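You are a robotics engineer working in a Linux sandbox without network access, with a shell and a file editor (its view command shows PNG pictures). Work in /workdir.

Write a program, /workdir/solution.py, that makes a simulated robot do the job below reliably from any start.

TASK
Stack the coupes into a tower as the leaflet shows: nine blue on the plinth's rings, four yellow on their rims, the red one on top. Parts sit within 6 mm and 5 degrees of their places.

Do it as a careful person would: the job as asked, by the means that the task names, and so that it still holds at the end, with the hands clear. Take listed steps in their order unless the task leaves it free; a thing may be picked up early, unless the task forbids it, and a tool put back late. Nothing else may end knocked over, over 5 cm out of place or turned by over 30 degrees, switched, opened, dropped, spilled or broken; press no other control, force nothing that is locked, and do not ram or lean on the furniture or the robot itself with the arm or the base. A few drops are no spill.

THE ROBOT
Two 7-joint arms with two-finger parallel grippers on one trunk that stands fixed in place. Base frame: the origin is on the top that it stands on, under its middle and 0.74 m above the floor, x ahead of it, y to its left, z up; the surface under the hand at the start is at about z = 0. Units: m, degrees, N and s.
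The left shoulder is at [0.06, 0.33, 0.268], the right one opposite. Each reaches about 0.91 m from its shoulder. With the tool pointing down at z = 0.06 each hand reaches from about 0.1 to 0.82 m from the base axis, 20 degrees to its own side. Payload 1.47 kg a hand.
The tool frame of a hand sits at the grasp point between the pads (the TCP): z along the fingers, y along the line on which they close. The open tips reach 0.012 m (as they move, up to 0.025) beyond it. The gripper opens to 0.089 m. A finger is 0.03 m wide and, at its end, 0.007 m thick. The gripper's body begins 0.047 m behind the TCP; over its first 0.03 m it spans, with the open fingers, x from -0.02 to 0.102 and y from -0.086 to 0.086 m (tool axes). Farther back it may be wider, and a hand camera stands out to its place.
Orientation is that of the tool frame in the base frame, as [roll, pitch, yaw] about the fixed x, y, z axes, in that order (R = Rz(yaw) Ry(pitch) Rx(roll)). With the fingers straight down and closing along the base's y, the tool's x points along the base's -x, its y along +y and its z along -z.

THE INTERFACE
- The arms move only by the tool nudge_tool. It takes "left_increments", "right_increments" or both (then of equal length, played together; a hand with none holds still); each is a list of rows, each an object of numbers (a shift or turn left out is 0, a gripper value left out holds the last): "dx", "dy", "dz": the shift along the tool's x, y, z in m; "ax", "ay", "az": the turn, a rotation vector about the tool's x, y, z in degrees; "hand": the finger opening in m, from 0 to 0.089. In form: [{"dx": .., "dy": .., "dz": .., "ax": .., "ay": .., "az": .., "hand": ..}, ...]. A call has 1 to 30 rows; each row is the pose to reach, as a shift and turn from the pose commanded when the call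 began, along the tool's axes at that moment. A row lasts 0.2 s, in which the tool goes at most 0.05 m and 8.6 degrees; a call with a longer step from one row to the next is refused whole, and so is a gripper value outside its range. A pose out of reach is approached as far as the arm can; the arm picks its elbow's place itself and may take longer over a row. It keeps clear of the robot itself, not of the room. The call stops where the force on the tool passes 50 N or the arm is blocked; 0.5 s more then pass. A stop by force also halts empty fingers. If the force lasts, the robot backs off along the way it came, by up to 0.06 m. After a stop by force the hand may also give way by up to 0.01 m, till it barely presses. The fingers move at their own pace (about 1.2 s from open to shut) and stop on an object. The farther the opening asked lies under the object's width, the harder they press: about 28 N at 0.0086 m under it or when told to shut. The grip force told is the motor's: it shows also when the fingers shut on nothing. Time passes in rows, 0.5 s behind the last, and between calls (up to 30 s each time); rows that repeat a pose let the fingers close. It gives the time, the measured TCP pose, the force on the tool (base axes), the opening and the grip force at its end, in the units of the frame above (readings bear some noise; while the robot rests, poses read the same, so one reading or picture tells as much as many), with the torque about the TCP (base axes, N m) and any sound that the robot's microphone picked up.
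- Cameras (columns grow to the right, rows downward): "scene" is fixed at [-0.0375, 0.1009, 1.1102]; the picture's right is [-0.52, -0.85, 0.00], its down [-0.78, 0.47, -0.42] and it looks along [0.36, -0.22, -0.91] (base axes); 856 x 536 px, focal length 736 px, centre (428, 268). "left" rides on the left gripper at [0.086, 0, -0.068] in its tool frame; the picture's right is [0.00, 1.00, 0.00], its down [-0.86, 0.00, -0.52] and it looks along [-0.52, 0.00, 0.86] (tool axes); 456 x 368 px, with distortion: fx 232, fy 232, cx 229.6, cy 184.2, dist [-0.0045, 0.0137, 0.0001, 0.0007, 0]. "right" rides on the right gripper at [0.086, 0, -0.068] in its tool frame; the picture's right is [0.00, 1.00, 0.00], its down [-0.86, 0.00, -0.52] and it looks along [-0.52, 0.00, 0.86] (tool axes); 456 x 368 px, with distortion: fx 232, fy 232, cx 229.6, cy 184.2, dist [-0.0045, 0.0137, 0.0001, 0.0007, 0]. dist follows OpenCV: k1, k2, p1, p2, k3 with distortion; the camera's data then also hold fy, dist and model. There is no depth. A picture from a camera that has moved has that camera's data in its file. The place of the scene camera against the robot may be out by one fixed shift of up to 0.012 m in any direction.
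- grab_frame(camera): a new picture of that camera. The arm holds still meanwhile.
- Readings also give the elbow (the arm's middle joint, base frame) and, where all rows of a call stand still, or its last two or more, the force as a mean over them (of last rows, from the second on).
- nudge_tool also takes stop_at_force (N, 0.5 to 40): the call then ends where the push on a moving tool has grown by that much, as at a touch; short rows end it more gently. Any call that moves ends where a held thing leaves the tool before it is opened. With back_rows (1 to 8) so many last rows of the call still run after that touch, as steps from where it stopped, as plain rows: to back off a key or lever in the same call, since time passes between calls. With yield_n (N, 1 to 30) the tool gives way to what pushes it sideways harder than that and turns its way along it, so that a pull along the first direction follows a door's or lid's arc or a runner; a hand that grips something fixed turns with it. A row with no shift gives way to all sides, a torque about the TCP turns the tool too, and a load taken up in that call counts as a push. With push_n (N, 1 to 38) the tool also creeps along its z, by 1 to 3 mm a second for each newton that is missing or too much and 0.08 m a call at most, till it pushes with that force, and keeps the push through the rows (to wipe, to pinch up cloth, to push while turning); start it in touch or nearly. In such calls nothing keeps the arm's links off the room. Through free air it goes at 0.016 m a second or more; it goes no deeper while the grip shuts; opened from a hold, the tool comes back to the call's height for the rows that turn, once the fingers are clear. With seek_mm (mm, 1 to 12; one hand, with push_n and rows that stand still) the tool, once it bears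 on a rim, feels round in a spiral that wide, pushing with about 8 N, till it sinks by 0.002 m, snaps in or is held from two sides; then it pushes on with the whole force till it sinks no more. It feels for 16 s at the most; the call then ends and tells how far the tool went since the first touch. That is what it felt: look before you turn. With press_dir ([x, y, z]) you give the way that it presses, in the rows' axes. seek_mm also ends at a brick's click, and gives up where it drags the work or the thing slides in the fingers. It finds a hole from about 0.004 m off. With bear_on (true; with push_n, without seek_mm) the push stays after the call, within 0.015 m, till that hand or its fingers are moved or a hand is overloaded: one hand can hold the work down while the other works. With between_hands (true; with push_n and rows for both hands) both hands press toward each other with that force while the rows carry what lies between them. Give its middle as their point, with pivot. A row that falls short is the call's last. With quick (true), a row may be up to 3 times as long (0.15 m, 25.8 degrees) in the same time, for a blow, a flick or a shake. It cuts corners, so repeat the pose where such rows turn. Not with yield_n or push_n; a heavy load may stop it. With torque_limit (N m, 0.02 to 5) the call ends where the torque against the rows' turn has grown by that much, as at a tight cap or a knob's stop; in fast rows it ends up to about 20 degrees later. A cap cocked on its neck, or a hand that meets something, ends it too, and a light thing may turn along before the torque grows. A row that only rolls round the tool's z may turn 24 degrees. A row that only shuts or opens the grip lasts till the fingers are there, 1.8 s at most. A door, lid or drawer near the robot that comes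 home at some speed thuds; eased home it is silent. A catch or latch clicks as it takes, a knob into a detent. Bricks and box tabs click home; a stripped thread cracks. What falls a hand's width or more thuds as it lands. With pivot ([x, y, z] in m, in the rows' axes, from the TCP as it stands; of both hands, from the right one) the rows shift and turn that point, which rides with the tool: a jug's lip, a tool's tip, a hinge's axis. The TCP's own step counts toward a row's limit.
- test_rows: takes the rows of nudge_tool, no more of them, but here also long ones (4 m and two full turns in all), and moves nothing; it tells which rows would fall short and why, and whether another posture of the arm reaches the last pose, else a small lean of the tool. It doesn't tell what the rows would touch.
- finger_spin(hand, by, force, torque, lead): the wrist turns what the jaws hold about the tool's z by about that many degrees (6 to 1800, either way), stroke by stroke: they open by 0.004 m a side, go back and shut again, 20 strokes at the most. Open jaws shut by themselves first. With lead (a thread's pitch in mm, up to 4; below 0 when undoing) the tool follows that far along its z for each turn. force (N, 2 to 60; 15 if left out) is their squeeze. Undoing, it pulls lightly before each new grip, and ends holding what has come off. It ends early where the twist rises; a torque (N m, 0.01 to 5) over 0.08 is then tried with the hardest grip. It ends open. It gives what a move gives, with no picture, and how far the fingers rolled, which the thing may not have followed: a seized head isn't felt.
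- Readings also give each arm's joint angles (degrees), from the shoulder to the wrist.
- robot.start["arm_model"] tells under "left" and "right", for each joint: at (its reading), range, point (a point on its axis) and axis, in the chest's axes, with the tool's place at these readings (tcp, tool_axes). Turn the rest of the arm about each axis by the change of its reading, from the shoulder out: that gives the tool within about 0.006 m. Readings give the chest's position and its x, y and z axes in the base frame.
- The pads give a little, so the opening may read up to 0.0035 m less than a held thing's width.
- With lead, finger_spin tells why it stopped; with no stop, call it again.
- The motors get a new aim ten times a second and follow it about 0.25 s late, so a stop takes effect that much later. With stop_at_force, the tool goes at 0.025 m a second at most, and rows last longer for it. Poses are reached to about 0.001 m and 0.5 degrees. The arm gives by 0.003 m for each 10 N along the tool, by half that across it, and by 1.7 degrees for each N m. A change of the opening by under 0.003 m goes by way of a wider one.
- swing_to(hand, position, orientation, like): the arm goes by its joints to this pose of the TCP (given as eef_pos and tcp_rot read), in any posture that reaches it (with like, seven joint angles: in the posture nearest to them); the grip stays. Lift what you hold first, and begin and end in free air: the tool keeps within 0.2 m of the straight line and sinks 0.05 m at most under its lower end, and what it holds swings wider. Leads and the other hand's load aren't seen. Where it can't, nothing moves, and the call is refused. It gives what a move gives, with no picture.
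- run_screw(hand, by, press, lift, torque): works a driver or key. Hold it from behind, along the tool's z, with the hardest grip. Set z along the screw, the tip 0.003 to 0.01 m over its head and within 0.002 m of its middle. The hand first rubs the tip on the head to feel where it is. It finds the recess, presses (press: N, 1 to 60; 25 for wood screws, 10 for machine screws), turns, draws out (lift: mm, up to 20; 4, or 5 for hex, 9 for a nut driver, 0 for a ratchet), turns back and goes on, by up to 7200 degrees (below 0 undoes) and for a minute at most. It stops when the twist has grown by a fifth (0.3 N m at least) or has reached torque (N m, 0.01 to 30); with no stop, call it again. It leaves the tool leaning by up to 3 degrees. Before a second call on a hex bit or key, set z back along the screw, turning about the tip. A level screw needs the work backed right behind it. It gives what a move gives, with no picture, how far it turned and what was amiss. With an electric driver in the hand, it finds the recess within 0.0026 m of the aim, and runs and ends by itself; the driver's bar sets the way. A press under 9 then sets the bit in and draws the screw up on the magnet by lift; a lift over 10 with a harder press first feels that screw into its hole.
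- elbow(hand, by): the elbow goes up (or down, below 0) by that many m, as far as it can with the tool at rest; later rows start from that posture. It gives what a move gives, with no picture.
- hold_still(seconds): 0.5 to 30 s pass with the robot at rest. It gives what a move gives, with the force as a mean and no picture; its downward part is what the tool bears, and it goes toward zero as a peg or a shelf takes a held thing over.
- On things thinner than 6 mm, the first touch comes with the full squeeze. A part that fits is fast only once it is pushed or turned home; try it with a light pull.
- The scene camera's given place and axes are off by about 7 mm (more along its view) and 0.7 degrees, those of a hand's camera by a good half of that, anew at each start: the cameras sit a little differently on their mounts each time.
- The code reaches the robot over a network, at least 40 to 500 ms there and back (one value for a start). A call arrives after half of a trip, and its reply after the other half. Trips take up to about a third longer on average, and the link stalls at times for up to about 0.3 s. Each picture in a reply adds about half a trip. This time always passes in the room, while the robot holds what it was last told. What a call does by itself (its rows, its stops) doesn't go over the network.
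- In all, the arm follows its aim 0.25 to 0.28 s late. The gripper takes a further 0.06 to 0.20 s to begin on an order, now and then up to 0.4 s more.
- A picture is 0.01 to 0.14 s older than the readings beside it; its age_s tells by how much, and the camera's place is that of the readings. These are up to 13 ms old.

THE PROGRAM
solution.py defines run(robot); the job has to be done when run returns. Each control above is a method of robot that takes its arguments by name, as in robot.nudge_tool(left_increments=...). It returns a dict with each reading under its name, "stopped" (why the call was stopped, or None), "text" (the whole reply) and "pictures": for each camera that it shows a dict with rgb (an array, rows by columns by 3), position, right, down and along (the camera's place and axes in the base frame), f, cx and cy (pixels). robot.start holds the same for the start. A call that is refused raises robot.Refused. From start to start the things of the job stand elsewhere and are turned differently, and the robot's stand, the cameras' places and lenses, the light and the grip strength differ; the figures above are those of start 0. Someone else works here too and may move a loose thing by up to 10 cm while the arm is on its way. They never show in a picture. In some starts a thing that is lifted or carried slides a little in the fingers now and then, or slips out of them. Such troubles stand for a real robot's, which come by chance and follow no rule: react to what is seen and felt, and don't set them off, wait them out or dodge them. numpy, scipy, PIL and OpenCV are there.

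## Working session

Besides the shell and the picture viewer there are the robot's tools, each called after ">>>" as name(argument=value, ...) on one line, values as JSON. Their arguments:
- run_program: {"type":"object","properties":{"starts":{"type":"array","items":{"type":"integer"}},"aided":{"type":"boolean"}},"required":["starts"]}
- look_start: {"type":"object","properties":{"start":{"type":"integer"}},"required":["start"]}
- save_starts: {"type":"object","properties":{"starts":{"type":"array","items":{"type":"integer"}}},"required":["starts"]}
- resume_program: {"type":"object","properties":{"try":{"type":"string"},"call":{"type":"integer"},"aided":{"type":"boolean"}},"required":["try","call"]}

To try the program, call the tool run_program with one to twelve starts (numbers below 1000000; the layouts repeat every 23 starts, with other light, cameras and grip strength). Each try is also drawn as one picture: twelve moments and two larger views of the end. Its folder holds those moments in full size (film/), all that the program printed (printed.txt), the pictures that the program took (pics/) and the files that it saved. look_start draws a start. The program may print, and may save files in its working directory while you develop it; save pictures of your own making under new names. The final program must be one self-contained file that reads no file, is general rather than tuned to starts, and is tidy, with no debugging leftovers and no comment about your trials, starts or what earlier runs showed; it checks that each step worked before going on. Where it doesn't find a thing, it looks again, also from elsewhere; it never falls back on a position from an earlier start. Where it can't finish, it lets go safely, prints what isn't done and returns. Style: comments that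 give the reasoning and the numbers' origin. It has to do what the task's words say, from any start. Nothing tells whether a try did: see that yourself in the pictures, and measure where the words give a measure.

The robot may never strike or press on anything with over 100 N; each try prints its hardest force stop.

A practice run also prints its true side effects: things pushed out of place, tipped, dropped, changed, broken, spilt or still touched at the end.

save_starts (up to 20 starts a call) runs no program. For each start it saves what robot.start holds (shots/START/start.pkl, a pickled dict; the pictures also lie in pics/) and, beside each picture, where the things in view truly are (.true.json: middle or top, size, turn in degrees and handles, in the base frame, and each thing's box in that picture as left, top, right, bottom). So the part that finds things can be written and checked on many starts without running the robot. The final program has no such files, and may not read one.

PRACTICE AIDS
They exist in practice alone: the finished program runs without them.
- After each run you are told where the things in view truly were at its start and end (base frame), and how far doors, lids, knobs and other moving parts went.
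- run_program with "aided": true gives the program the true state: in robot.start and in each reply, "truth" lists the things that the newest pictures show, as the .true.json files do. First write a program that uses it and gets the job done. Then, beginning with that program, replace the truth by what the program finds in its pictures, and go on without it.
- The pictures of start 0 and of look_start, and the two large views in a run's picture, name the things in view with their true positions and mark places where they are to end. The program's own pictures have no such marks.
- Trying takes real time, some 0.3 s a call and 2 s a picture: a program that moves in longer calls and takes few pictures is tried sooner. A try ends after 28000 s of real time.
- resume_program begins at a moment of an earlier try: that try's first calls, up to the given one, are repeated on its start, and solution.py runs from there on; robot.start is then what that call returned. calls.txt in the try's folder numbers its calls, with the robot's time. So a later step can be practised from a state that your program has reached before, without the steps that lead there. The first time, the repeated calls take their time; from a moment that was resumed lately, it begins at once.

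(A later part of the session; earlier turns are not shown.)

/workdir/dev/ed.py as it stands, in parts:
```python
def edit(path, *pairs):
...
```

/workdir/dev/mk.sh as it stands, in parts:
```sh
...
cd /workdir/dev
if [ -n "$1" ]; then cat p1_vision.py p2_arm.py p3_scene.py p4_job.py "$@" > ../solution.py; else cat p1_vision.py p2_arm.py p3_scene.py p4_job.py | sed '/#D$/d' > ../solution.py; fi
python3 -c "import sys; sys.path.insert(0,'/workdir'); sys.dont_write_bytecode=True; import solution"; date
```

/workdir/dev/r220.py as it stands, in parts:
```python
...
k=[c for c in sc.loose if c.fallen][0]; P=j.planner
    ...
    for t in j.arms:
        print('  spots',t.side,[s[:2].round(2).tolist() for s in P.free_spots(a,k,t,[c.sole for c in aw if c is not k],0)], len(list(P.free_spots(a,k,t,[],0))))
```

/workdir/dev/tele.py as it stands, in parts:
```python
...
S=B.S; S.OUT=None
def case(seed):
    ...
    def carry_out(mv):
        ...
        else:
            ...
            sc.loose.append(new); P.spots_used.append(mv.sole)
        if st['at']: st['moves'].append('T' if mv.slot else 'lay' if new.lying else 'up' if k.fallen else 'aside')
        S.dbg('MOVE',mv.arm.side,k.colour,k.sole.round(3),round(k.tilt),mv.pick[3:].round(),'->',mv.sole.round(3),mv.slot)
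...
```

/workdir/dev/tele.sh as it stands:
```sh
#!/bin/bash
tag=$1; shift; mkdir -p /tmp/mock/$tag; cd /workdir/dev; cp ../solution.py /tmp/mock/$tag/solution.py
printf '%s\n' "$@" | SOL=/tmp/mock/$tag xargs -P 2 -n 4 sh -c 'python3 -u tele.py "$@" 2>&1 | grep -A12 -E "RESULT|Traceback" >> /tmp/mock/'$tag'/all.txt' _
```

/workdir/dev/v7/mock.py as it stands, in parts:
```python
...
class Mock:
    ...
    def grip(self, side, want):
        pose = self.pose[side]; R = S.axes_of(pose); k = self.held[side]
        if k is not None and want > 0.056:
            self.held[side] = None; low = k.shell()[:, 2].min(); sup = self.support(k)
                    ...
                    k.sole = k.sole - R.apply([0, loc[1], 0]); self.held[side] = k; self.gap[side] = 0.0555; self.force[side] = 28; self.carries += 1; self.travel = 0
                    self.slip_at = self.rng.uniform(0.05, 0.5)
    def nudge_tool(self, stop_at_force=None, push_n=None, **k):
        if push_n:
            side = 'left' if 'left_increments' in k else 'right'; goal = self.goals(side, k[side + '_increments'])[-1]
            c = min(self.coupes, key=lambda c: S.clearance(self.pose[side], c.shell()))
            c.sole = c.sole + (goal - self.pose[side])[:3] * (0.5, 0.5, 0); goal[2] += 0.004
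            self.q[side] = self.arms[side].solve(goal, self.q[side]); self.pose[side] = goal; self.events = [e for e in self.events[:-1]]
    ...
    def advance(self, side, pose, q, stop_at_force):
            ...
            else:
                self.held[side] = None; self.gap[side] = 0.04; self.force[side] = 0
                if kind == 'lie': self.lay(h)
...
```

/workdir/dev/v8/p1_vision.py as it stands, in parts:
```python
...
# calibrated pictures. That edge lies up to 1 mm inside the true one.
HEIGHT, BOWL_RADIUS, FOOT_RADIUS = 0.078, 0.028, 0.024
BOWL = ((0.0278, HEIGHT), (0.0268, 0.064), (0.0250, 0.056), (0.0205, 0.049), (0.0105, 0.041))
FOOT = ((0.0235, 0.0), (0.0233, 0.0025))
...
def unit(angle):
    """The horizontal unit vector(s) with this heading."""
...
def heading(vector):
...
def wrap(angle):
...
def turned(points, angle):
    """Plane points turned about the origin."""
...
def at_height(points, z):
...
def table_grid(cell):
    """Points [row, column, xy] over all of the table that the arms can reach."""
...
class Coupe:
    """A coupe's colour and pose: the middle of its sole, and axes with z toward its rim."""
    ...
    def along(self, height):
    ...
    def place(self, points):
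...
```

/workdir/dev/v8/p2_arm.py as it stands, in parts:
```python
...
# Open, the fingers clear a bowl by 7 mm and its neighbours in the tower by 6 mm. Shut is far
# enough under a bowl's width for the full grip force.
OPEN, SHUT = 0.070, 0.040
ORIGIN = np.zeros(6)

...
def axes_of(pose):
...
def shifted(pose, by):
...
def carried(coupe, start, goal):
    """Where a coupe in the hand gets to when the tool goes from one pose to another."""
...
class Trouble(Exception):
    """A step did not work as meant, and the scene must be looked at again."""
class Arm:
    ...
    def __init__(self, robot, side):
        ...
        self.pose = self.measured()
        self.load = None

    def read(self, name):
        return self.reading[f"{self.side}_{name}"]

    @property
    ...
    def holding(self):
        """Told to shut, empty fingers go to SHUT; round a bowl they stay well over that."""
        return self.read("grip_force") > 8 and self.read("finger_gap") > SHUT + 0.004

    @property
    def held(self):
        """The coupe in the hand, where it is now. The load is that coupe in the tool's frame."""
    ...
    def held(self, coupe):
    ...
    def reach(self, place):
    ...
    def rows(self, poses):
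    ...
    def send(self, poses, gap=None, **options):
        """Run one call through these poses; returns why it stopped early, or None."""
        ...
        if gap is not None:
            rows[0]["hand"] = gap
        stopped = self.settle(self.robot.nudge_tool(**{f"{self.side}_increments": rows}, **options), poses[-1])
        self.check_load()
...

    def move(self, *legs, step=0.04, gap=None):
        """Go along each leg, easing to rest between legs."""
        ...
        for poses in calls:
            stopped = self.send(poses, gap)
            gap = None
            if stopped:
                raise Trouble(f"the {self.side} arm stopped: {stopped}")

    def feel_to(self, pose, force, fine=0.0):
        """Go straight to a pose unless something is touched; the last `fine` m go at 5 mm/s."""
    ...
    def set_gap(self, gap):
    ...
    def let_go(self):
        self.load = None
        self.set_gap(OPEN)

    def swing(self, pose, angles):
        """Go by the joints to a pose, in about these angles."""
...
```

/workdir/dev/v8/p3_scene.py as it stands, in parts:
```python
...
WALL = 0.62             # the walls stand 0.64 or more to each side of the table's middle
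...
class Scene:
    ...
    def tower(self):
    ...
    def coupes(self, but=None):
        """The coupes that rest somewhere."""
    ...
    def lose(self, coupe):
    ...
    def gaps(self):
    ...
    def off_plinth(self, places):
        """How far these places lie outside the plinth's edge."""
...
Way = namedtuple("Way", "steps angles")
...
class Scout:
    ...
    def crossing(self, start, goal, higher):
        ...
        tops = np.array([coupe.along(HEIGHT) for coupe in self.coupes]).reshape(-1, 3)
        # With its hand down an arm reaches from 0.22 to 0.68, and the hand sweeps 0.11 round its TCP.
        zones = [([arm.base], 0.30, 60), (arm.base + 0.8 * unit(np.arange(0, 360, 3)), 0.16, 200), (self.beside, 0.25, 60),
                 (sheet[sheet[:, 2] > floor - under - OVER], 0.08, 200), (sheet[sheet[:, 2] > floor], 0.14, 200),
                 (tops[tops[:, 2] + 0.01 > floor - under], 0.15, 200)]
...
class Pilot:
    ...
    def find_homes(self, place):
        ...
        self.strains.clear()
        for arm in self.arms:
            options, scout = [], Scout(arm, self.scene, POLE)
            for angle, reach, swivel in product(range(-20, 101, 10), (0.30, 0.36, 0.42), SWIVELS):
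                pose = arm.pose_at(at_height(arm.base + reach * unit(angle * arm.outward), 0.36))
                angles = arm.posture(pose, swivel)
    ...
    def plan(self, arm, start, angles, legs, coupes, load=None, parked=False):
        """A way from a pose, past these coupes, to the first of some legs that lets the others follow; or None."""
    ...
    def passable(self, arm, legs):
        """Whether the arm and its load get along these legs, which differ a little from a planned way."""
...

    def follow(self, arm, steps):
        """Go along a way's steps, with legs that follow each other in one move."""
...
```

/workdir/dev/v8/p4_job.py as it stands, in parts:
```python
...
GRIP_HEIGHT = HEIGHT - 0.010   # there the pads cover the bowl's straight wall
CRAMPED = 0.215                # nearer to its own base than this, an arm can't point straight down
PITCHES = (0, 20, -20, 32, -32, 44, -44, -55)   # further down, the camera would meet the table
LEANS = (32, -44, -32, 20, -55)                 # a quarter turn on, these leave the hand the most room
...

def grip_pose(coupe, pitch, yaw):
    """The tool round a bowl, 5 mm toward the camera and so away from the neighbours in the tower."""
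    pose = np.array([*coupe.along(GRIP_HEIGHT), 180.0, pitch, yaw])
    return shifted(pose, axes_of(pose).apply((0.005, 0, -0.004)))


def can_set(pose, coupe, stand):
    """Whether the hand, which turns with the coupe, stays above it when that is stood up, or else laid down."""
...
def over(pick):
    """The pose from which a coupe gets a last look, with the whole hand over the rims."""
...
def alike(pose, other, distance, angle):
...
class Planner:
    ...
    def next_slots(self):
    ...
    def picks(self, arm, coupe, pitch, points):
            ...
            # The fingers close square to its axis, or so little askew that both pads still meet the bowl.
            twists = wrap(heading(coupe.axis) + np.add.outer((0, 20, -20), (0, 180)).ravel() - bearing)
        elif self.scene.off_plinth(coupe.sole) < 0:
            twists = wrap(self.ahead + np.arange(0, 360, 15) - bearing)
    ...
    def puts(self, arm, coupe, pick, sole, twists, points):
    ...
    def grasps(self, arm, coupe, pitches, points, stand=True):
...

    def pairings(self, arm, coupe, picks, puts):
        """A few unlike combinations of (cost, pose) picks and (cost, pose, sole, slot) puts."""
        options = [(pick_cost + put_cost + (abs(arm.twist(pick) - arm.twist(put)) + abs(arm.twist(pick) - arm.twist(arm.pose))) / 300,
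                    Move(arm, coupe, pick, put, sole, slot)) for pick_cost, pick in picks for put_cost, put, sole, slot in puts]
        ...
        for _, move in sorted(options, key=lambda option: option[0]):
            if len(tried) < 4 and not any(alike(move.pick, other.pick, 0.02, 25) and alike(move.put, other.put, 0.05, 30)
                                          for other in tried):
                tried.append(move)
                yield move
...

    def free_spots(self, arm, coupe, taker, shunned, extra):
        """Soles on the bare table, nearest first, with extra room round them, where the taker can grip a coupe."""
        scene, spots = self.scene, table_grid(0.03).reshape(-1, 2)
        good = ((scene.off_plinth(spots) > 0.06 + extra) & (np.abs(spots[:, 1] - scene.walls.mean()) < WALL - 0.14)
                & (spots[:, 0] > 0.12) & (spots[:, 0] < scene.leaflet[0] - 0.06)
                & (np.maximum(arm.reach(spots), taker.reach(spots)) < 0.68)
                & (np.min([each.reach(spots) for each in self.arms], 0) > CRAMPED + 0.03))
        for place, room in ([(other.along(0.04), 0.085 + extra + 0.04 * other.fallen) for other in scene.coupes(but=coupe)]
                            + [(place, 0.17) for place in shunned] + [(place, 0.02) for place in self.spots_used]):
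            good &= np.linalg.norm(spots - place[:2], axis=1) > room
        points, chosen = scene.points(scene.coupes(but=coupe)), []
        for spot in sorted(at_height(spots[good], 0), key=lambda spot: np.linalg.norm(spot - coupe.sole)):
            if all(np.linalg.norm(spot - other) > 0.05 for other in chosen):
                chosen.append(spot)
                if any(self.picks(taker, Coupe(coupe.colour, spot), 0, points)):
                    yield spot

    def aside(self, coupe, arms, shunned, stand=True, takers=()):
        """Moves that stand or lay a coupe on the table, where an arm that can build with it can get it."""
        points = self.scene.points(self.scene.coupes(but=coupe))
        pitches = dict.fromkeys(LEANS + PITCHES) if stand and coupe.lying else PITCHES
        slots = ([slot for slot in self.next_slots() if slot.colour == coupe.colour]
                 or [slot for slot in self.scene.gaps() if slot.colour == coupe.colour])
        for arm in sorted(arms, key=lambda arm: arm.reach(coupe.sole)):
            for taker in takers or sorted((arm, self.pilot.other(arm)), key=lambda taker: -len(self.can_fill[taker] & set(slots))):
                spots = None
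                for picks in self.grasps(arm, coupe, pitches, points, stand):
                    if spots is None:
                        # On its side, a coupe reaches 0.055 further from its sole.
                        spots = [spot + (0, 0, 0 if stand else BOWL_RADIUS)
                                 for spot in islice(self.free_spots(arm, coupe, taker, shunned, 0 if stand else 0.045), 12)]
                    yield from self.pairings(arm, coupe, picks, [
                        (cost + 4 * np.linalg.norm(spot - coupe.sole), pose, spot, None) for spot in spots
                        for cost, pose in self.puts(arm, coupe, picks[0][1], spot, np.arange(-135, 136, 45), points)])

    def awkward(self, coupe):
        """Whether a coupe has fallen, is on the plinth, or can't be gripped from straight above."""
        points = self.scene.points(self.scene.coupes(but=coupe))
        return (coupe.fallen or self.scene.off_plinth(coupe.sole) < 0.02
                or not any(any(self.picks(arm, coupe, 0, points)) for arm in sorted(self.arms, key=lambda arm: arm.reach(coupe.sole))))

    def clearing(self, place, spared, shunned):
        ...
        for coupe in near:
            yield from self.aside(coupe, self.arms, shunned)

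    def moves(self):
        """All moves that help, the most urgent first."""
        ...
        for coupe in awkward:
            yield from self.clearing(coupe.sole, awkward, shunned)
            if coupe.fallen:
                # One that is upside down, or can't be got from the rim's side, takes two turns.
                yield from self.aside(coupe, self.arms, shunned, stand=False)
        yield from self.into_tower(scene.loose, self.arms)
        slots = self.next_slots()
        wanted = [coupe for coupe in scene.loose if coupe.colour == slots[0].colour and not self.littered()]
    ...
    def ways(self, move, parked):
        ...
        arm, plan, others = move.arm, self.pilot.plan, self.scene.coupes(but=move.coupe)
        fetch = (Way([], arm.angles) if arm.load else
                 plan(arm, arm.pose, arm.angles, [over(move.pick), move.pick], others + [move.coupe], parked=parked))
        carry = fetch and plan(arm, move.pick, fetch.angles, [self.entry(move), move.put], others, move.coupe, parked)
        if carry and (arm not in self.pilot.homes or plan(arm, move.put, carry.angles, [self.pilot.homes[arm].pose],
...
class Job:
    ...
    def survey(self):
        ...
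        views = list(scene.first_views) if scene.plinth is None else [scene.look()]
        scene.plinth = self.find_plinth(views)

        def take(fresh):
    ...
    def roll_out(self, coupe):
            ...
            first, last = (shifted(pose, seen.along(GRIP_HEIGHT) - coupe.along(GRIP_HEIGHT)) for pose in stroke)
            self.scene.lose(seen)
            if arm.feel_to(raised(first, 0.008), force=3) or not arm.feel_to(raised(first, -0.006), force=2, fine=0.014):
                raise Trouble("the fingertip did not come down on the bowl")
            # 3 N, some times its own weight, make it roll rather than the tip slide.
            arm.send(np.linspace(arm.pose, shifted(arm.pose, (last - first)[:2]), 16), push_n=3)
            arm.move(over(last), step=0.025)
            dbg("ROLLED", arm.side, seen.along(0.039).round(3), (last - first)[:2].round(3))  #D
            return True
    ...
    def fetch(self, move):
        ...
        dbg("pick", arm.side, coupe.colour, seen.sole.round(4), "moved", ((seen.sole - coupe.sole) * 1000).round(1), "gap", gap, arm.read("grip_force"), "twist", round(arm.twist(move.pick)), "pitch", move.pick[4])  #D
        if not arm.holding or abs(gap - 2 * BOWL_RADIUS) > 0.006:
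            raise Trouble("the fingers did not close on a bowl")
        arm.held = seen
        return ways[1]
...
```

```bash
cd /workdir/dev; cat > e1.py <<'EOF'
from ed import edit
edit('p1_vision.py',
'HEIGHT, BOWL_RADIUS, FOOT_RADIUS = 0.078, 0.028, 0.024\n',
'HEIGHT, BOWL_RADIUS, FOOT_RADIUS, FOOT_THICKNESS = 0.078, 0.028, 0.024, 0.004\n')
edit('p2_arm.py',
'''# enough under a bowl's width for the full grip force.
OPEN, SHUT = 0.070, 0.040
''','''# enough under a bowl's width for the full grip force. Ajar, one fits between foot and bowl.
OPEN, SHUT, AJAR = 0.070, 0.040, 0.024
''',
'''        self.load = None

    def read''','''        self.load = None
        self.gap = OPEN   # the opening last asked for
        self.wary = 0     # so many more calls go by feel, after the arm has bumped into something

    def read''',
'''        """Told to shut, empty fingers go to SHUT; round a bowl they stay well over that."""
        return self.read("grip_force") > 8 and self.read("finger_gap") > SHUT + 0.004
''','''        """Empty fingers go to the opening asked for; even a foot's disc keeps them 4 mm from it."""
        return self.read("grip_force") > 8 and self.read("finger_gap") > self.gap + 0.002
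''',
'''            rows[0]["hand"] = gap
''','''            rows[0]["hand"] = self.gap = gap
''',
'''            stopped = self.send(poses, gap)
            gap = None
            if stopped:
''','''            stopped = self.send(poses, gap, **{"stop_at_force": 8} if self.wary else {})
            gap, self.wary = None, 5 if "force" in (stopped or "") else max(self.wary - 1, 0)
            if stopped:
''',
'''        self.set_gap(OPEN)

    def swing''','''        self.set_gap(min(self.read("finger_gap") + AJAR, OPEN))

    def swing''')
edit('p3_scene.py',
'''        # With its hand down an arm reaches from 0.22 to 0.68, and the hand sweeps 0.11 round its TCP.
        zones = [([arm.base], 0.30, 60), (arm.base + 0.8 * unit(np.arange(0, 360, 3)), 0.16, 200), (self.beside, 0.25, 60),
''','''        walls = list(product(np.arange(-0.16, 0.8, 0.02), self.scene.walls))
        # With its hand down an arm reaches from 0.22 to 0.68, and the hand sweeps 0.11 round its TCP.
        zones = [([arm.base], 0.30, 60), (arm.base + 0.8 * unit(np.arange(0, 360, 3)), 0.16, 200),
                 (self.beside, 0.25, 60), (walls, 0.13, 400),
''',
'''    def follow(self, arm, steps):''','''    def draw_in(self, arm):
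        """A hand may start off the table's side, next to the furniture: bring it straight in, by feel."""
        # The hand sweeps 0.11 round its TCP.
        beyond = arm.outward * (arm.pose[1] - self.scene.walls[int(arm.outward > 0)]) + 0.11
        for shift in np.arange(beyond, 0.005, -0.02):
            if self.passable(arm, [pose := shifted(arm.pose, (0, -arm.outward * shift))]):
                arm.feel_to(pose, force=5)
                return

    def follow(self, arm, steps):''')
edit('p4_job.py',
'''def grip_pose(coupe, pitch, yaw):
    """The tool round a bowl, 5 mm toward the camera and so away from the neighbours in the tower."""
    pose = np.array([*coupe.along(GRIP_HEIGHT), 180.0, pitch, yaw])
    return shifted(pose, axes_of(pose).apply((0.005, 0, -0.004)))
''','''def by_foot(pose, coupe):
    """Whether the fingers close along the axis of a coupe on its side, and so on the disc of its foot."""
    return abs(axes_of(pose).apply(coupe.axis, inverse=True)[1]) > 0.7


def grip_pose(coupe, pitch, yaw):
    """The tool round a bowl, 5 mm toward the camera and so away from the neighbours in the tower.

    Or on a foot, as deep as keeps the tips, 0.025 beyond the TCP, 3 mm off the stem.
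    """
    pose = np.array([0, 0, 0, 180.0, pitch, yaw])
    height, offset = (FOOT_THICKNESS / 2, (0, 0, -0.032)) if by_foot(pose, coupe) else (GRIP_HEIGHT, (0.005, 0, -0.004))
    return shifted(pose, coupe.along(height) + axes_of(pose).apply(offset))
''',
'''            twists = wrap(heading(coupe.axis) + np.add.outer((0, 20, -20), (0, 180)).ravel() - bearing)
''','''            # Closing along it, on the foot, lets the hand lean sideways into corners.
            turns = np.array([0, 20, -20] + [90] * int(abs(coupe.tilt - 90) < 15))
            twists = wrap(heading(coupe.axis) + np.append(turns, turns + 180) - bearing)
''',
'''    def pairings(self, arm, coupe, picks, puts):
        """A few unlike combinations of (cost, pose) picks and (cost, pose, sole, slot) puts."""
''','''    def pairings(self, arm, coupe, picks, puts, useful=lambda move: True):
        """A few unlike and useful combinations of (cost, pose) picks and (cost, pose, sole, slot) puts."""
''',
'''            if len(tried) < 4 and not any(alike(move.pick, other.pick, 0.02, 25) and alike(move.put, other.put, 0.05, 30)
                                          for other in tried):
''','''            if (len(tried) < 4 and not any(alike(move.pick, other.pick, 0.02, 25) and alike(move.put, other.put, 0.05, 30)
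                                           for other in tried) and useful(move)):
''')
s=open('p4_job.py').read()
a=s.index('    def free_spots('); b=s.index('    def awkward(')
s=s[:a]+'''    def free_spots(self, arm, coupe, taker, shunned, extra):
        """(cost, sole) of spots on the table where the taker can grip a coupe, the near and roomy ones first."""
        scene, spots = self.scene, table_grid(0.015).reshape(-1, 2)
        behind, beside = turned(spots - scene.leaflet[:2], -scene.leaflet[2]).T

        def distance(place):
            return np.linalg.norm(spots - place[:2], axis=1)

        rooms = [  # what a spot has, the least that will do on a crowded table, and what is better
            (scene.off_plinth(spots) - extra, 0.035, 0.06), (WALL - np.abs(spots[:, 1] - scene.walls.mean()), 0.11, 0.14),
            (np.maximum(-behind, np.minimum(np.abs(beside) - 0.23, 0.1 - behind)), 0.04, 0.06), (spots[:, 0], 0.10, 0.12),
            (0.68 - np.maximum(arm.reach(spots), taker.reach(spots)), 0, 0),
            *((each.reach(spots), CRAMPED, CRAMPED + 0.03) for each in self.arms),
            *((distance(other.along(0.04)) - 0.04 * other.fallen, 0.07, 0.085 + extra) for other in scene.coupes(but=coupe)),
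            *((distance(place), 0, 0.17) for place in shunned), *((distance(place), 0.02, 0) for place in self.spots_used)]
        # Each want counts as a way that is longer by 0.3 or more.
        costs = distance(coupe.sole) + sum(np.select([room < least, room < better], [np.inf, 0.3 + 5 * (better - room)])
                                           for room, least, better in rooms)
        points = scene.points(scene.coupes(but=coupe))
        while (cost := costs.min()) < np.inf:
            spot = at_height(spots[costs.argmin()], 0)
            fits = any(self.picks(taker, Coupe(coupe.colour, spot), 0, points))
            costs[distance(spot) < (0.05 if fits else 0.025)] = np.inf
            if fits:
                yield cost, spot

    def aside(self, coupe, arms, shunned, stand=True, takers=()):
        """Moves that stand or lay a coupe on the table, where an arm that can build with it can get it."""
        points = self.scene.points(self.scene.coupes(but=coupe))
        pitches = dict.fromkeys(LEANS + PITCHES) if stand and coupe.lying else PITCHES
        slots = ([slot for slot in self.next_slots() if slot.colour == coupe.colour]
                 or [slot for slot in self.scene.gaps() if slot.colour == coupe.colour])

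        def useful(move):
            """A coupe is only laid down so that it can be stood up from there."""
            laid = carried(coupe, move.pick, move.put)
            return stand or any(can_set(pose, laid, True) for arm, pitch in product(self.arms, LEANS[:3])
                                for _, pose in self.picks(arm, laid, pitch, points))

        for arm in sorted(arms, key=lambda arm: arm.reach(coupe.sole)):
            for taker in takers or sorted((arm, self.pilot.other(arm)), key=lambda taker: -len(self.can_fill[taker] & set(slots))):
                spots = None
                for picks in self.grasps(arm, coupe, pitches, points, stand):
                    if spots is None:
                        # On its side, a coupe reaches 0.055 further from its sole.
                        spots = [(cost, spot + (0, 0, 0 if stand else BOWL_RADIUS))
                                 for cost, spot in islice(self.free_spots(arm, coupe, taker, shunned, 0 if stand else 0.045), 12)]
                    yield from self.pairings(arm, coupe, picks, [
                        (cost + 4 * spot_cost, pose, spot, None) for spot_cost, spot in spots
                        for cost, pose in self.puts(arm, coupe, picks[0][1], spot, np.arange(-135, 136, 45), points)], useful)

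'''+s[b:]
open('p4_job.py','w').write(s)
edit('p4_job.py',
'''            yield from self.aside(coupe, self.arms, shunned)

    def moves''','''            yield from (move for move in self.aside(coupe, self.arms, shunned) if np.linalg.norm(move.sole[:2] - place[:2]) > 0.16)

    def moves''',
'''            yield from self.clearing(coupe.sole, awkward, shunned)
            if coupe.fallen:
                # One that is upside down, or can't be got from the rim's side, takes two turns.
                yield from self.aside(coupe, self.arms, shunned, stand=False)
''','''            if coupe.fallen:
                # One that is upside down, or can't be got from the rim's side, takes two turns.
                yield from self.aside(coupe, self.arms, [other.sole for other in awkward if other is not coupe], stand=False)
            yield from self.clearing(coupe.sole, awkward, shunned)
''',
'''        fetch = (Way([], arm.angles) if arm.load else
                 plan(arm, arm.pose, arm.angles, [over(move.pick), move.pick], others + [move.coupe], parked=parked))
''','''        # For a foot the fingers are only ajar, and so miss the bowl that open ones would meet.
        in_the_way = others if by_foot(move.pick, move.coupe) else others + [move.coupe]
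        fetch = (Way([], arm.angles) if arm.load else
                 plan(arm, arm.pose, arm.angles, [over(move.pick), move.pick], in_the_way, parked=parked))
''',
'''        scene.lose(seen)
        if arm.feel_to(move.pick, force=4):
            raise Trouble("the fingers met something on their way down")
        gap = arm.set_gap(SHUT)
''','''        scene.lose(seen)
        if foot := by_foot(move.pick, seen):
            arm.set_gap(AJAR)
        if arm.feel_to(move.pick, force=4):
            raise Trouble("the fingers met something on their way down")
        gap = arm.set_gap(0.0 if foot else SHUT)
''',
'''        if not arm.holding or abs(gap - 2 * BOWL_RADIUS) > 0.006:
            raise Trouble("the fingers did not close on a bowl")
''','''        if not arm.holding or abs(gap - (FOOT_THICKNESS if foot else 2 * BOWL_RADIUS)) > 0.006:
            raise Trouble("the fingers did not close on the coupe")
''',
'''        scene.plinth = self.find_plinth(views)
''','''        for arm in self.arms:
            self.pilot.draw_in(arm)
        scene.plinth = self.find_plinth(views)
''')
# the mock learns the pinch
edit('mock.py',
"        if k is not None and want > 0.056:","        if k is not None and want > self.gap[side] + 0.001:",
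"                    self.slip_at = self.rng.uniform(0.05, 0.5)\n","""                    self.slip_at = self.rng.uniform(0.05, 0.5)
                loc = R.apply(k.along(0.002) - pose[:3], inverse=True)
                if want < 0.003 and abs(k.axis @ R.apply([0, 1, 0])) > 0.95 and abs(loc[0]) < 0.008 and abs(loc[1]) < 0.01 and 0.027 < loc[2] < 0.038:
                    k.sole = k.sole - R.apply([0, loc[1], 0]); self.held[side] = k; self.gap[side] = 0.004; self.force[side] = 28; self.carries += 1; self.travel = 0
                    self.slip_at = self.rng.uniform(0.05, 0.5)
""",
"self.held[side] = None; self.gap[side] = 0.04; self.force[side] = 0","self.held[side] = None; self.gap[side] = 0.04 * (self.gap[side] > 0.04); self.force[side] = 0")
edit('tele.py',"'lay' if new.lying else","('pinch' if S.by_foot(mv.pick,k) else 'lay') if new.lying else")
EOF
python3 e1.py && ./mk.sh dbg.py && python3 r220.py 2>&1 | tail -3; sed -i 's/s\[:2\].round(2)/s[1][:2].round(2)/' r220.py; python3 r220.py 2>&1 | tail -7 | cut -c1-250
rm -rf /tmp/mock/t1; (K=4 nohup ./tele.sh t1 $(seq 1 80) >/dev/null 2>&1 &)
```

```text
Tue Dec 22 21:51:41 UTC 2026
    print('  spots',t.side,[s[:2].round(2).tolist() for s in P.free_spots(a,k,t,[c.sole for c in aw if c is not k],0)], len(list(P.free_spots(a,k,t,[],0))))
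                            ^^^^^^^^^^^
AttributeError: 'tuple' object has no attribute 'round'. Did you mean: 'count'?
awkward [array([ 0.187, -0.094,  0.035])]
left picks [(20, 128), (-20, -51), (-32, -51), (-44, -51)]
  spots left [[0.39, -0.0], [0.5, 0.31], [0.41, 0.37], [0.39, -0.06], [0.47, 0.36], [0.14, 0.07], [0.44, 0.42], [0.51, 0.39], [0.38, -0.12], [0.38, -0.18], [0.26, 0.22], [0.42, 0.18], [0.53, 0.27], [0.2, 0.07], [0.3, -0.21], [0.48, 0.45], [0.41, 0.46
  spots right [[0.39, -0.0], [0.39, -0.06], [0.14, 0.07], [0.38, -0.12], [0.38, -0.18], [0.26, 0.22], [0.42, 0.18], [0.2, 0.07], [0.3, -0.21], [0.3, 0.07], [0.32, 0.15]] 11
right picks [(20, 0)]
  spots left [[0.39, -0.0], [0.39, -0.06], [0.14, 0.07], [0.38, -0.12], [0.38, -0.18], [0.26, 0.22], [0.42, 0.18], [0.2, 0.07], [0.3, -0.21], [0.3, 0.07], [0.32, 0.15]] 11
  spots right [[0.39, -0.0], [0.3, -0.36], [0.42, -0.36], [0.47, -0.39], [0.47, -0.45], [0.44, -0.5], [0.39, -0.06], [0.14, 0.07], [0.38, -0.12], [0.38, -0.18], [0.27, -0.41], [0.26, 0.22], [0.42, 0.18], [0.21, -0.53], [0.38, -0.53], [0.2, 0.07], [0.
```

>>> run_program(starts=[223,1051,220,207,21,323], aided=true)

```text
start 223: the program ran to its end; ended at 628 s after 402 calls; force stops 0; side effects: none; picture: runs/034_start223/film.png
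truly, at the start (base frame, m): slate plinth middle [0.298, -0.021, 0.006], turned -1.0 degrees; blue coupe middle [0.084, 0.128, 0.039], turned 56.0 degrees; blue coupe middle [0.393, -0.513, 0.039], turned -111.0 degrees; blue coupe middle [0.458, -0.221, 0.039], turned -46.0 degrees; blue coupe middle [0.177, 0.17, 0.039], turned -29.0 degrees; blue coupe middle [0.374, -0.347, 0.039], turned -46.0 degrees; blue coupe middle [0.228, 0.322, 0.039], turned -104.0 degrees; blue coupe middle [0.203, -0.382, 0.039], turned -167.0 degrees; blue coupe middle [0.409, 0.16, 0.039], turned -42.0 degrees; blue coupe middle [0.088, -0.164, 0.039], turned 107.0 degrees; yellow coupe middle [0.28, 0.165, 0.039], turned -52.0 degrees; yellow coupe middle [0.194, -0.186, 0.039], turned -27.0 degrees; yellow coupe middle [0.357, 0.336, 0.039], turned -117.0 degrees; yellow coupe middle [0.295, -0.248, 0.039], turned -145.0 degrees; red coupe middle [0.526, 0.228, 0.039], turned 87.0 degrees; leaflet middle [0.614, -0.035, 0.133], turned -91.0 degrees
truly, at the end (base frame, m): slate plinth middle [0.298, -0.021, 0.006], turned -1.0 degrees; blue coupe middle [0.358, -0.023, 0.051], turned 148.0 degrees; blue coupe middle [0.235, 0.041, 0.051], turned -22.0 degrees; blue coupe middle [0.294, -0.084, 0.051], turned -48.0 degrees; blue coupe middle [0.297, 0.04, 0.051], turned -47.0 degrees; blue coupe middle [0.358, -0.084, 0.051], turned 0.0 degrees; blue coupe middle [0.36, 0.04, 0.051], turned -118.0 degrees; blue coupe middle [0.234, -0.02, 0.051], turned -147.0 degrees; blue coupe middle [0.297, -0.023, 0.051], turned 12.0 degrees; blue coupe middle [0.233, -0.082, 0.051], turned 40.0 degrees; yellow coupe middle [0.265, -0.052, 0.129], turned -77.0 degrees; yellow coupe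 middle [0.327, 0.009, 0.129], turned 2.0 degrees; yellow coupe middle [0.327, -0.054, 0.129], turned 179.0 degrees; yellow coupe middle [0.268, 0.008, 0.129], turned -121.0 degrees; red coupe middle [0.297, -0.02, 0.207], turned 8.0 degrees
The tower stands.

start 1051: the program ran to its end; ended at 760 s after 496 calls; force stops 0; side effects: none; picture: runs/034_start1051/film.png
truly, at the start (base frame, m): slate plinth middle [0.298, -0.021, 0.006], turned -1.0 degrees; blue coupe middle [0.084, 0.128, 0.039], turned 56.0 degrees; blue coupe middle [0.393, -0.513, 0.039], turned -111.0 degrees; blue coupe middle [0.458, -0.221, 0.039], turned -46.0 degrees; blue coupe middle [0.177, 0.17, 0.039], turned -30.0 degrees; blue coupe middle [0.374, -0.347, 0.039], turned -46.0 degrees; blue coupe middle [0.228, 0.322, 0.039], turned -104.0 degrees; blue coupe middle [0.203, -0.383, 0.039], turned -167.0 degrees; blue coupe middle [0.409, 0.16, 0.039], turned -42.0 degrees; blue coupe middle [0.088, -0.164, 0.039], turned 107.0 degrees; yellow coupe middle [0.28, 0.165, 0.039], turned -52.0 degrees; yellow coupe middle [0.194, -0.186, 0.039], turned -27.0 degrees; yellow coupe middle [0.358, 0.336, 0.039], turned -117.0 degrees; yellow coupe middle [0.295, -0.248, 0.039], turned -145.0 degrees; red coupe middle [0.526, 0.228, 0.039], turned 87.0 degrees; leaflet middle [0.614, -0.035, 0.133], turned -91.0 degrees
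truly, at the end (base frame, m): slate plinth middle [0.298, -0.021, 0.006], turned -1.0 degrees; blue coupe middle [0.298, 0.041, 0.051], turned 72.0 degrees; blue coupe middle [0.295, -0.022, 0.051], turned 20.0 degrees; blue coupe middle [0.295, -0.085, 0.051], turned -61.0 degrees; blue coupe middle [0.236, 0.041, 0.051], turned -48.0 degrees; blue coupe middle [0.357, -0.085, 0.051], turned -1.0 degrees; blue coupe middle [0.359, 0.04, 0.051], turned -118.0 degrees; blue coupe middle [0.235, -0.021, 0.051], turned -152.0 degrees; blue coupe middle [0.358, -0.023, 0.051], turned 12.0 degrees; blue coupe middle [0.233, -0.082, 0.051], turned 39.0 degrees; yellow coupe middle [0.265, -0.051, 0.129], turned -76.0 degrees; yellow coupe middle [0.329, 0.009, 0.129], turned 2.0 degrees; yellow coupe middle [0.328, -0.053, 0.129], turned -179.0 degrees; yellow coupe middle [0.267, 0.01, 0.129], turned -121.0 degrees; red coupe middle [0.298, -0.019, 0.207], turned 8.0 degrees
Trouble: the blue coupe slipped out.
Trouble: the blue coupe slipped out.
Trouble: the blue coupe slipped out.
The tower stands.

start 220: the program ran to its end; ended at 773 s after 466 calls; force stops 0; side effects: none; picture: runs/034_start220/film.png
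truly, at the start (base frame, m): slate plinth middle [0.233, -0.078, 0.006], turned -177.0 degrees; blue coupe middle [0.012, 0.109, 0.039], turned -91.0 degrees; blue coupe middle [0.257, -0.281, 0.039], turned 53.0 degrees; blue coupe middle [0.031, -0.151, 0.039], turned 8.0 degrees; blue coupe middle [0.156, 0.153, 0.039], turned 108.0 degrees; blue coupe middle [0.295, -0.498, 0.039], turned 83.0 degrees; blue coupe middle [0.243, 0.211, 0.039], turned 79.0 degrees; blue coupe middle [0.373, -0.439, 0.039], turned -84.0 degrees; yellow coupe middle [0.419, 0.278, 0.039], turned -164.0 degrees; yellow coupe middle [0.357, -0.29, 0.039], turned 50.0 degrees; yellow coupe middle [0.394, 0.123, 0.039], turned -22.0 degrees; yellow coupe middle [0.491, -0.301, 0.039], turned -22.0 degrees; red coupe middle [0.253, 0.123, 0.039], turned -3.0 degrees; leaflet middle [0.554, -0.016, 0.133], turned -93.0 degrees
truly, at the end (base frame, m): slate plinth middle [0.233, -0.078, 0.006], turned -177.0 degrees; blue coupe middle [0.292, -0.013, 0.051], turned -46.0 degrees; blue coupe middle [0.293, -0.076, 0.051], turned 144.0 degrees; blue coupe middle [0.172, -0.144, 0.051], turned -28.0 degrees; blue coupe middle [0.231, -0.078, 0.051], turned 111.0 degrees; blue coupe middle [0.171, -0.082, 0.051], turned 93.0 degrees; blue coupe middle [0.229, -0.019, 0.051], turned 107.0 degrees; blue coupe middle [0.234, -0.14, 0.051], turned 167.0 degrees; blue coupe middle [0.297, -0.135, 0.051], turned 160.0 degrees; blue coupe middle [0.166, -0.02, 0.051], turned -1.0 degrees; yellow coupe middle [0.261, -0.045, 0.129], turned -122.0 degrees; yellow coupe middle [0.203, -0.11, 0.129], turned 91.0 degrees; yellow coupe middle [0.264, -0.109, 0.129], turned 114.0 degrees; yellow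 coupe middle [0.2, -0.049, 0.129], turned 127.0 degrees; red coupe middle [0.232, -0.079, 0.207], turned 93.0 degrees
Trouble: the yellow coupe slipped out.
The tower stands.

start 207: the program ran to its end; ended at 717 s after 437 calls; force stops 0; side effects: none; picture: runs/034_start207/film.png
truly, at the start (base frame, m): slate plinth middle [0.379, -0.195, 0.006], turned -2.0 degrees; blue coupe middle [0.221, 0.147, 0.039], turned -99.0 degrees; blue coupe middle [0.279, -0.388, 0.039], turned -149.0 degrees; blue coupe middle [0.519, -0.61, 0.039], turned 161.0 degrees; blue coupe middle [0.247, 0.039, 0.039], turned 114.0 degrees; blue coupe middle [0.451, -0.449, 0.039], turned -106.0 degrees; blue coupe middle [0.46, 0.186, 0.039], turned 1.0 degrees; blue coupe middle [0.398, -0.612, 0.039], turned 76.0 degrees; blue coupe middle [0.43, 0.021, 0.039], turned -46.0 degrees; blue coupe middle [0.081, -0.202, 0.039], turned 173.0 degrees; yellow coupe middle [0.112, -0.112, 0.039], turned -83.0 degrees; yellow coupe middle [0.351, 0.187, 0.039], turned -130.0 degrees; yellow coupe middle [0.4, -0.353, 0.039], turned -172.0 degrees; red coupe middle [0.209, -0.226, 0.039], turned -87.0 degrees; leaflet middle [0.608, -0.188, 0.133], turned -90.0 degrees
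truly, at the end (base frame, m): slate plinth middle [0.379, -0.195, 0.006], turned -2.0 degrees; blue coupe middle [0.382, -0.135, 0.051], turned -8.0 degrees; blue coupe middle [0.375, -0.258, 0.051], turned -122.0 degrees; blue coupe middle [0.44, -0.2, 0.051], turned -140.0 degrees; blue coupe middle [0.319, -0.13, 0.051], turned 78.0 degrees; blue coupe middle [0.437, -0.261, 0.051], turned -77.0 degrees; blue coupe middle [0.443, -0.138, 0.051], turned 23.0 degrees; blue coupe middle [0.378, -0.196, 0.051], turned 144.0 degrees; blue coupe middle [0.316, -0.193, 0.051], turned -62.0 degrees; blue coupe middle [0.313, -0.255, 0.051], turned 118.0 degrees; yellow coupe middle [0.349, -0.163, 0.129], turned -127.0 degrees; yellow coupe middle [0.408, -0.227, 0.129], turned 35.0 degrees; yellow coupe middle [0.412, -0.166, 0.129], turned -152.0 degrees; yellow coupe middle [0.346, -0.225, 0.129], turned 160.0 degrees; red coupe middle [0.38, -0.196, 0.207], turned -69.0 degrees
Trouble: the fingers did not close on the coupe.
Trouble: the left hand has no way to the blue coupe.
The tower stands.

start 21: the program ran to its end; ended at 717 s after 446 calls; force stops 0; side effects: none; picture: runs/034_start21/film.png
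truly, at the start (base frame, m): slate plinth middle [0.245, -0.15, 0.006], turned -90.0 degrees; blue coupe middle [0.107, 0.005, 0.039], turned -7.0 degrees; blue coupe middle [0.233, -0.323, 0.039], turned -18.0 degrees; blue coupe middle [0.205, -0.595, 0.039], turned 53.0 degrees; blue coupe middle [0.142, 0.126, 0.039], turned 179.0 degrees; blue coupe middle [0.066, -0.446, 0.039], turned 63.0 degrees; blue coupe middle [0.286, 0.28, 0.039], turned 82.0 degrees; blue coupe middle [0.063, -0.198, 0.039], turned -54.0 degrees; blue coupe middle [0.409, -0.193, 0.039], turned 171.0 degrees; blue coupe middle [0.192, -0.474, 0.039], turned -31.0 degrees; yellow coupe middle [0.226, 0.124, 0.039], turned -109.0 degrees; yellow coupe middle [0.431, -0.487, 0.039], turned 53.0 degrees; yellow coupe middle [0.367, 0.094, 0.039], turned 116.0 degrees; yellow coupe middle [0.377, -0.325, 0.039], turned -121.0 degrees; red coupe middle [0.412, -0.046, 0.039], turned -66.0 degrees; leaflet middle [0.575, -0.175, 0.133], turned -90.0 degrees
truly, at the end (base frame, m): slate plinth middle [0.245, -0.15, 0.006], turned -90.0 degrees; blue coupe middle [0.308, -0.214, 0.051], turned 29.0 degrees; blue coupe middle [0.308, -0.089, 0.051], turned -2.0 degrees; blue coupe middle [0.307, -0.151, 0.051], turned 159.0 degrees; blue coupe middle [0.183, -0.151, 0.051], turned -174.0 degrees; blue coupe middle [0.245, -0.213, 0.051], turned 95.0 degrees; blue coupe middle [0.243, -0.151, 0.051], turned 23.0 degrees; blue coupe middle [0.182, -0.212, 0.051], turned -145.0 degrees; blue coupe middle [0.244, -0.091, 0.051], turned -172.0 degrees; blue coupe middle [0.183, -0.09, 0.051], turned 8.0 degrees; yellow coupe middle [0.277, -0.12, 0.129], turned -118.0 degrees; yellow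 coupe middle [0.213, -0.12, 0.129], turned 120.0 degrees; yellow coupe middle [0.276, -0.18, 0.129], turned 153.0 degrees; yellow coupe middle [0.214, -0.181, 0.129], turned -92.0 degrees; red coupe middle [0.244, -0.15, 0.207], turned -76.0 degrees
Trouble: the blue coupe is not where it was seen.
The tower stands.

start 323: the program ran to its end; ended at 856 s after 504 calls; force stops 0; side effects: none; picture: runs/034_start323/film.png
truly, at the start (base frame, m): slate plinth middle [0.254, -0.153, 0.006], turned 84.0 degrees; blue coupe middle [0.324, 0.057, 0.039], turned -152.0 degrees; blue coupe middle [0.254, -0.361, 0.039], turned 116.0 degrees; blue coupe middle [0.435, -0.676, 0.039], turned -54.0 degrees; blue coupe middle [0.153, 0.179, 0.039], turned -118.0 degrees; blue coupe middle [0.407, -0.478, 0.039], turned -48.0 degrees; blue coupe middle [0.345, 0.16, 0.039], turned 28.0 degrees; blue coupe middle [0.533, -0.539, 0.039], turned -29.0 degrees; blue coupe middle [0.444, -0.032, 0.039], turned -67.0 degrees; blue coupe middle [0.155, -0.487, 0.039], turned 9.0 degrees; yellow coupe middle [0.181, 0.045, 0.039], turned 25.0 degrees; yellow coupe middle [0.264, -0.602, 0.039], turned 122.0 degrees; yellow coupe middle [0.595, 0.108, 0.039], turned 73.0 degrees; yellow coupe middle [0.321, -0.45, 0.039], turned -88.0 degrees; red coupe middle [0.444, -0.135, 0.039], turned -62.0 degrees; leaflet middle [0.609, -0.217, 0.133], turned -91.0 degrees
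truly, at the end (base frame, m): slate plinth middle [0.254, -0.153, 0.006], turned 84.0 degrees; blue coupe middle [0.186, -0.209, 0.051], turned -66.0 degrees; blue coupe middle [0.319, -0.098, 0.051], turned 145.0 degrees; blue coupe middle [0.313, -0.159, 0.051], turned 27.0 degrees; blue coupe middle [0.258, -0.091, 0.051], turned -38.0 degrees; blue coupe middle [0.198, -0.086, 0.051], turned 29.0 degrees; blue coupe middle [0.246, -0.215, 0.051], turned -22.0 degrees; blue coupe middle [0.253, -0.154, 0.051], turned 148.0 degrees; blue coupe middle [0.308, -0.222, 0.051], turned -90.0 degrees; blue coupe middle [0.191, -0.147, 0.051], turned 106.0 degrees; yellow coupe middle [0.281, -0.187, 0.129], turned -7.0 degrees; yellow coupe middle [0.226, -0.119, 0.129], turned 53.0 degrees; yellow coupe middle [0.286, -0.126, 0.129], turned 27.0 degrees; yellow coupe middle [0.219, -0.181, 0.129], turned -24.0 degrees; red coupe middle [0.254, -0.152, 0.207], turned -49.0 degrees
Trouble: the blue coupe is not where it was seen.
Trouble: there is no room for the coupe as it is held now.
Trouble: the yellow coupe slipped out.
Trouble: the coupe did not touch down where it should.
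Trouble: the coupe did not touch down where it should.
The tower stands.
```

```bash
cd /workdir; ls; ls runs | tail -12; cat /tmp/mock/t1/all.txt | tail -30
```

```text
dev
pics
runs
shots
solution.py
start0
028_start222
028_start223
030_start220
030_start223
033_start2
033_start9
034_start1051
034_start207
034_start21
034_start220
034_start223
034_start323
RESULT 51 L8 OK  7 [(4, [0.34, -0.32], -104), (6, [0.39, -0.635], 121)] SLIP pinch SLIP pinch up T T [] cpu 15
RESULT 52 L22 OK  5 [(3, [0.188, -0.244], 128)] SLIP aside up T T [] cpu 4
RESULT 57 L1 OK  5 [(3, [0.427, -0.22], 144)] SLIP pinch up T T [] cpu 4
RESULT 58 L11 OK  5 [(2, [0.24, -0.18], 172)] SLIP lay up T T [] cpu 4
RESULT 59 L18 OK  5 [(3, [0.359, 0.434], -80)] SLIP pinch up T T [] cpu 4
RESULT 60 L4 OK  8 [(2, [0.228, 0.376], 152), (5, [0.042, -0.109], 90)] SLIP pinch up SLIP pinch up T T [] cpu 12
RESULT 53 L17 OK  9 [(1, [0.155, -0.185], -28)] SLIP aside lay lay lay lay up T T [] cpu 41
RESULT 54 L7 OK  5 [(1, [0.139, -0.157], 105)] SLIP up aside T T [] cpu 6
RESULT 55 L22 OK  5 [(4, [0.22, -0.502], 127)] SLIP pinch up T T [] cpu 20
RESULT 56 L8 OK  7 [(3, [0.353, 0.199], -12), (6, [0.383, 0.199], -36)] SLIP T T SLIP up T T [] cpu 5
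RESULT 61 L9 OK  6 [(2, [0.249, -0.505], -26)] SLIP lay lay up T T [] cpu 20
RESULT 62 L10 OK  5 [(3, [0.189, 0.169], 108)] SLIP pinch up T T [] cpu 2
RESULT 63 L10 OK  4 [(3, [0.287, -0.276], 37)] SLIP up T T [] cpu 2
RESULT 64 L11 OK  5 [(4, [0.135, 0.014], 73)] SLIP lay up T T [] cpu 7
RESULT 65 L4 OK  6 [(1, [0.126, 0.2], 109)] SLIP aside pinch up T T [] cpu 16
RESULT 66 L21 OK  5 [(4, [0.247, -0.188], -138)] SLIP pinch up T T [] cpu 9
RESULT 67 L18 OK  10 [(2, [0.128, -0.162], -76), (4, [0.101, 0.218], -4)] SLIP aside SLIP up pinch pinch pinch up T T [] cpu 15
RESULT 68 L11 OK  4 [(2, [0.12, -0.155], -49)] SLIP up T T [] cpu 3
RESULT 69 L1 OK  5 [(3, [0.407, -0.171], -77)] SLIP pinch up T T [] cpu 20
RESULT 70 L14 OK  5 [(2, [0.359, 0.151], -179)] SLIP lay up T T [] cpu 12
RESULT 71 L21 OK  7 [(2, [0.05, -0.177], -155)] SLIP aside lay lay up T T [] cpu 16
RESULT 72 L21 OK  7 [(4, [0.083, -0.518], 98), (6, [0.372, 0.177], 3)] SLIP pinch SLIP lay up T T [] cpu 15
RESULT 73 L18 OK  8 [(2, [0.199, -0.169], 23), (3, [0.094, 0.124], -170)] SLIP SLIP lay up pinch up T T [] cpu 10
RESULT 74 L4 OK  4 [(4, [0.286, -0.297], 73)] SLIP up T T [] cpu 3
RESULT 75 L15 OK  8 [(1, [0.114, -0.091], -166), (4, [0.484, -0.313], 176)] SLIP aside lay SLIP pinch up T T [] cpu 7
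RESULT 76 L13 OK  5 [(4, [0.199, -0.295], 105)] SLIP pinch up T T [] cpu 5
RESULT 77 L1 OK  4 [(4, [0.415, -0.146], 50)] SLIP up T T [] cpu 2
RESULT 78 L16 OK  5 [(2, [0.019, -0.138], -54)] SLIP pinch up T T [] cpu 7
RESULT 79 L2 OK  7 [(4, [0.433, 0.012], -22), (7, [0.234, 0.07], -26)] SLIP lay up SLIP up T T [] cpu 6
RESULT 80 L20 OK  7 [(3, [0.159, -0.292], 159), (6, [0.349, -0.452], 13)] SLIP aside pinch SLIP up T T [] cpu 14
```

```bash
cd /workdir; cat runs/034_start207/printed.txt | head -50; echo ------; cat runs/034_start323/printed.txt | head -50; wc dev/p*.py
```

```text
Trouble: the fingers did not close on the coupe.
Trouble: the left hand has no way to the blue coupe.
The tower stands.
------
Trouble: the blue coupe is not where it was seen.
Trouble: there is no room for the coupe as it is held now.
Trouble: the yellow coupe slipped out.
Trouble: the coupe did not touch down where it should.
Trouble: the coupe did not touch down where it should.
The tower stands.
   576   3369  27266 dev/p1_vision.py
   351   2104  17081 dev/p2_arm.py
   486   3330  27785 dev/p3_scene.py
   733   4766  41897 dev/p4_job.py
    20    119   1210 dev/pr1.py
    18     81   1260 dev/pr2.py
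    48    154   2541 dev/pr3.py
    29    140   2379 dev/pr4.py
    34    265   2822 dev/probe_pinch.py
    45    149   2583 dev/prof.py
  2340  14477 126824 total
```

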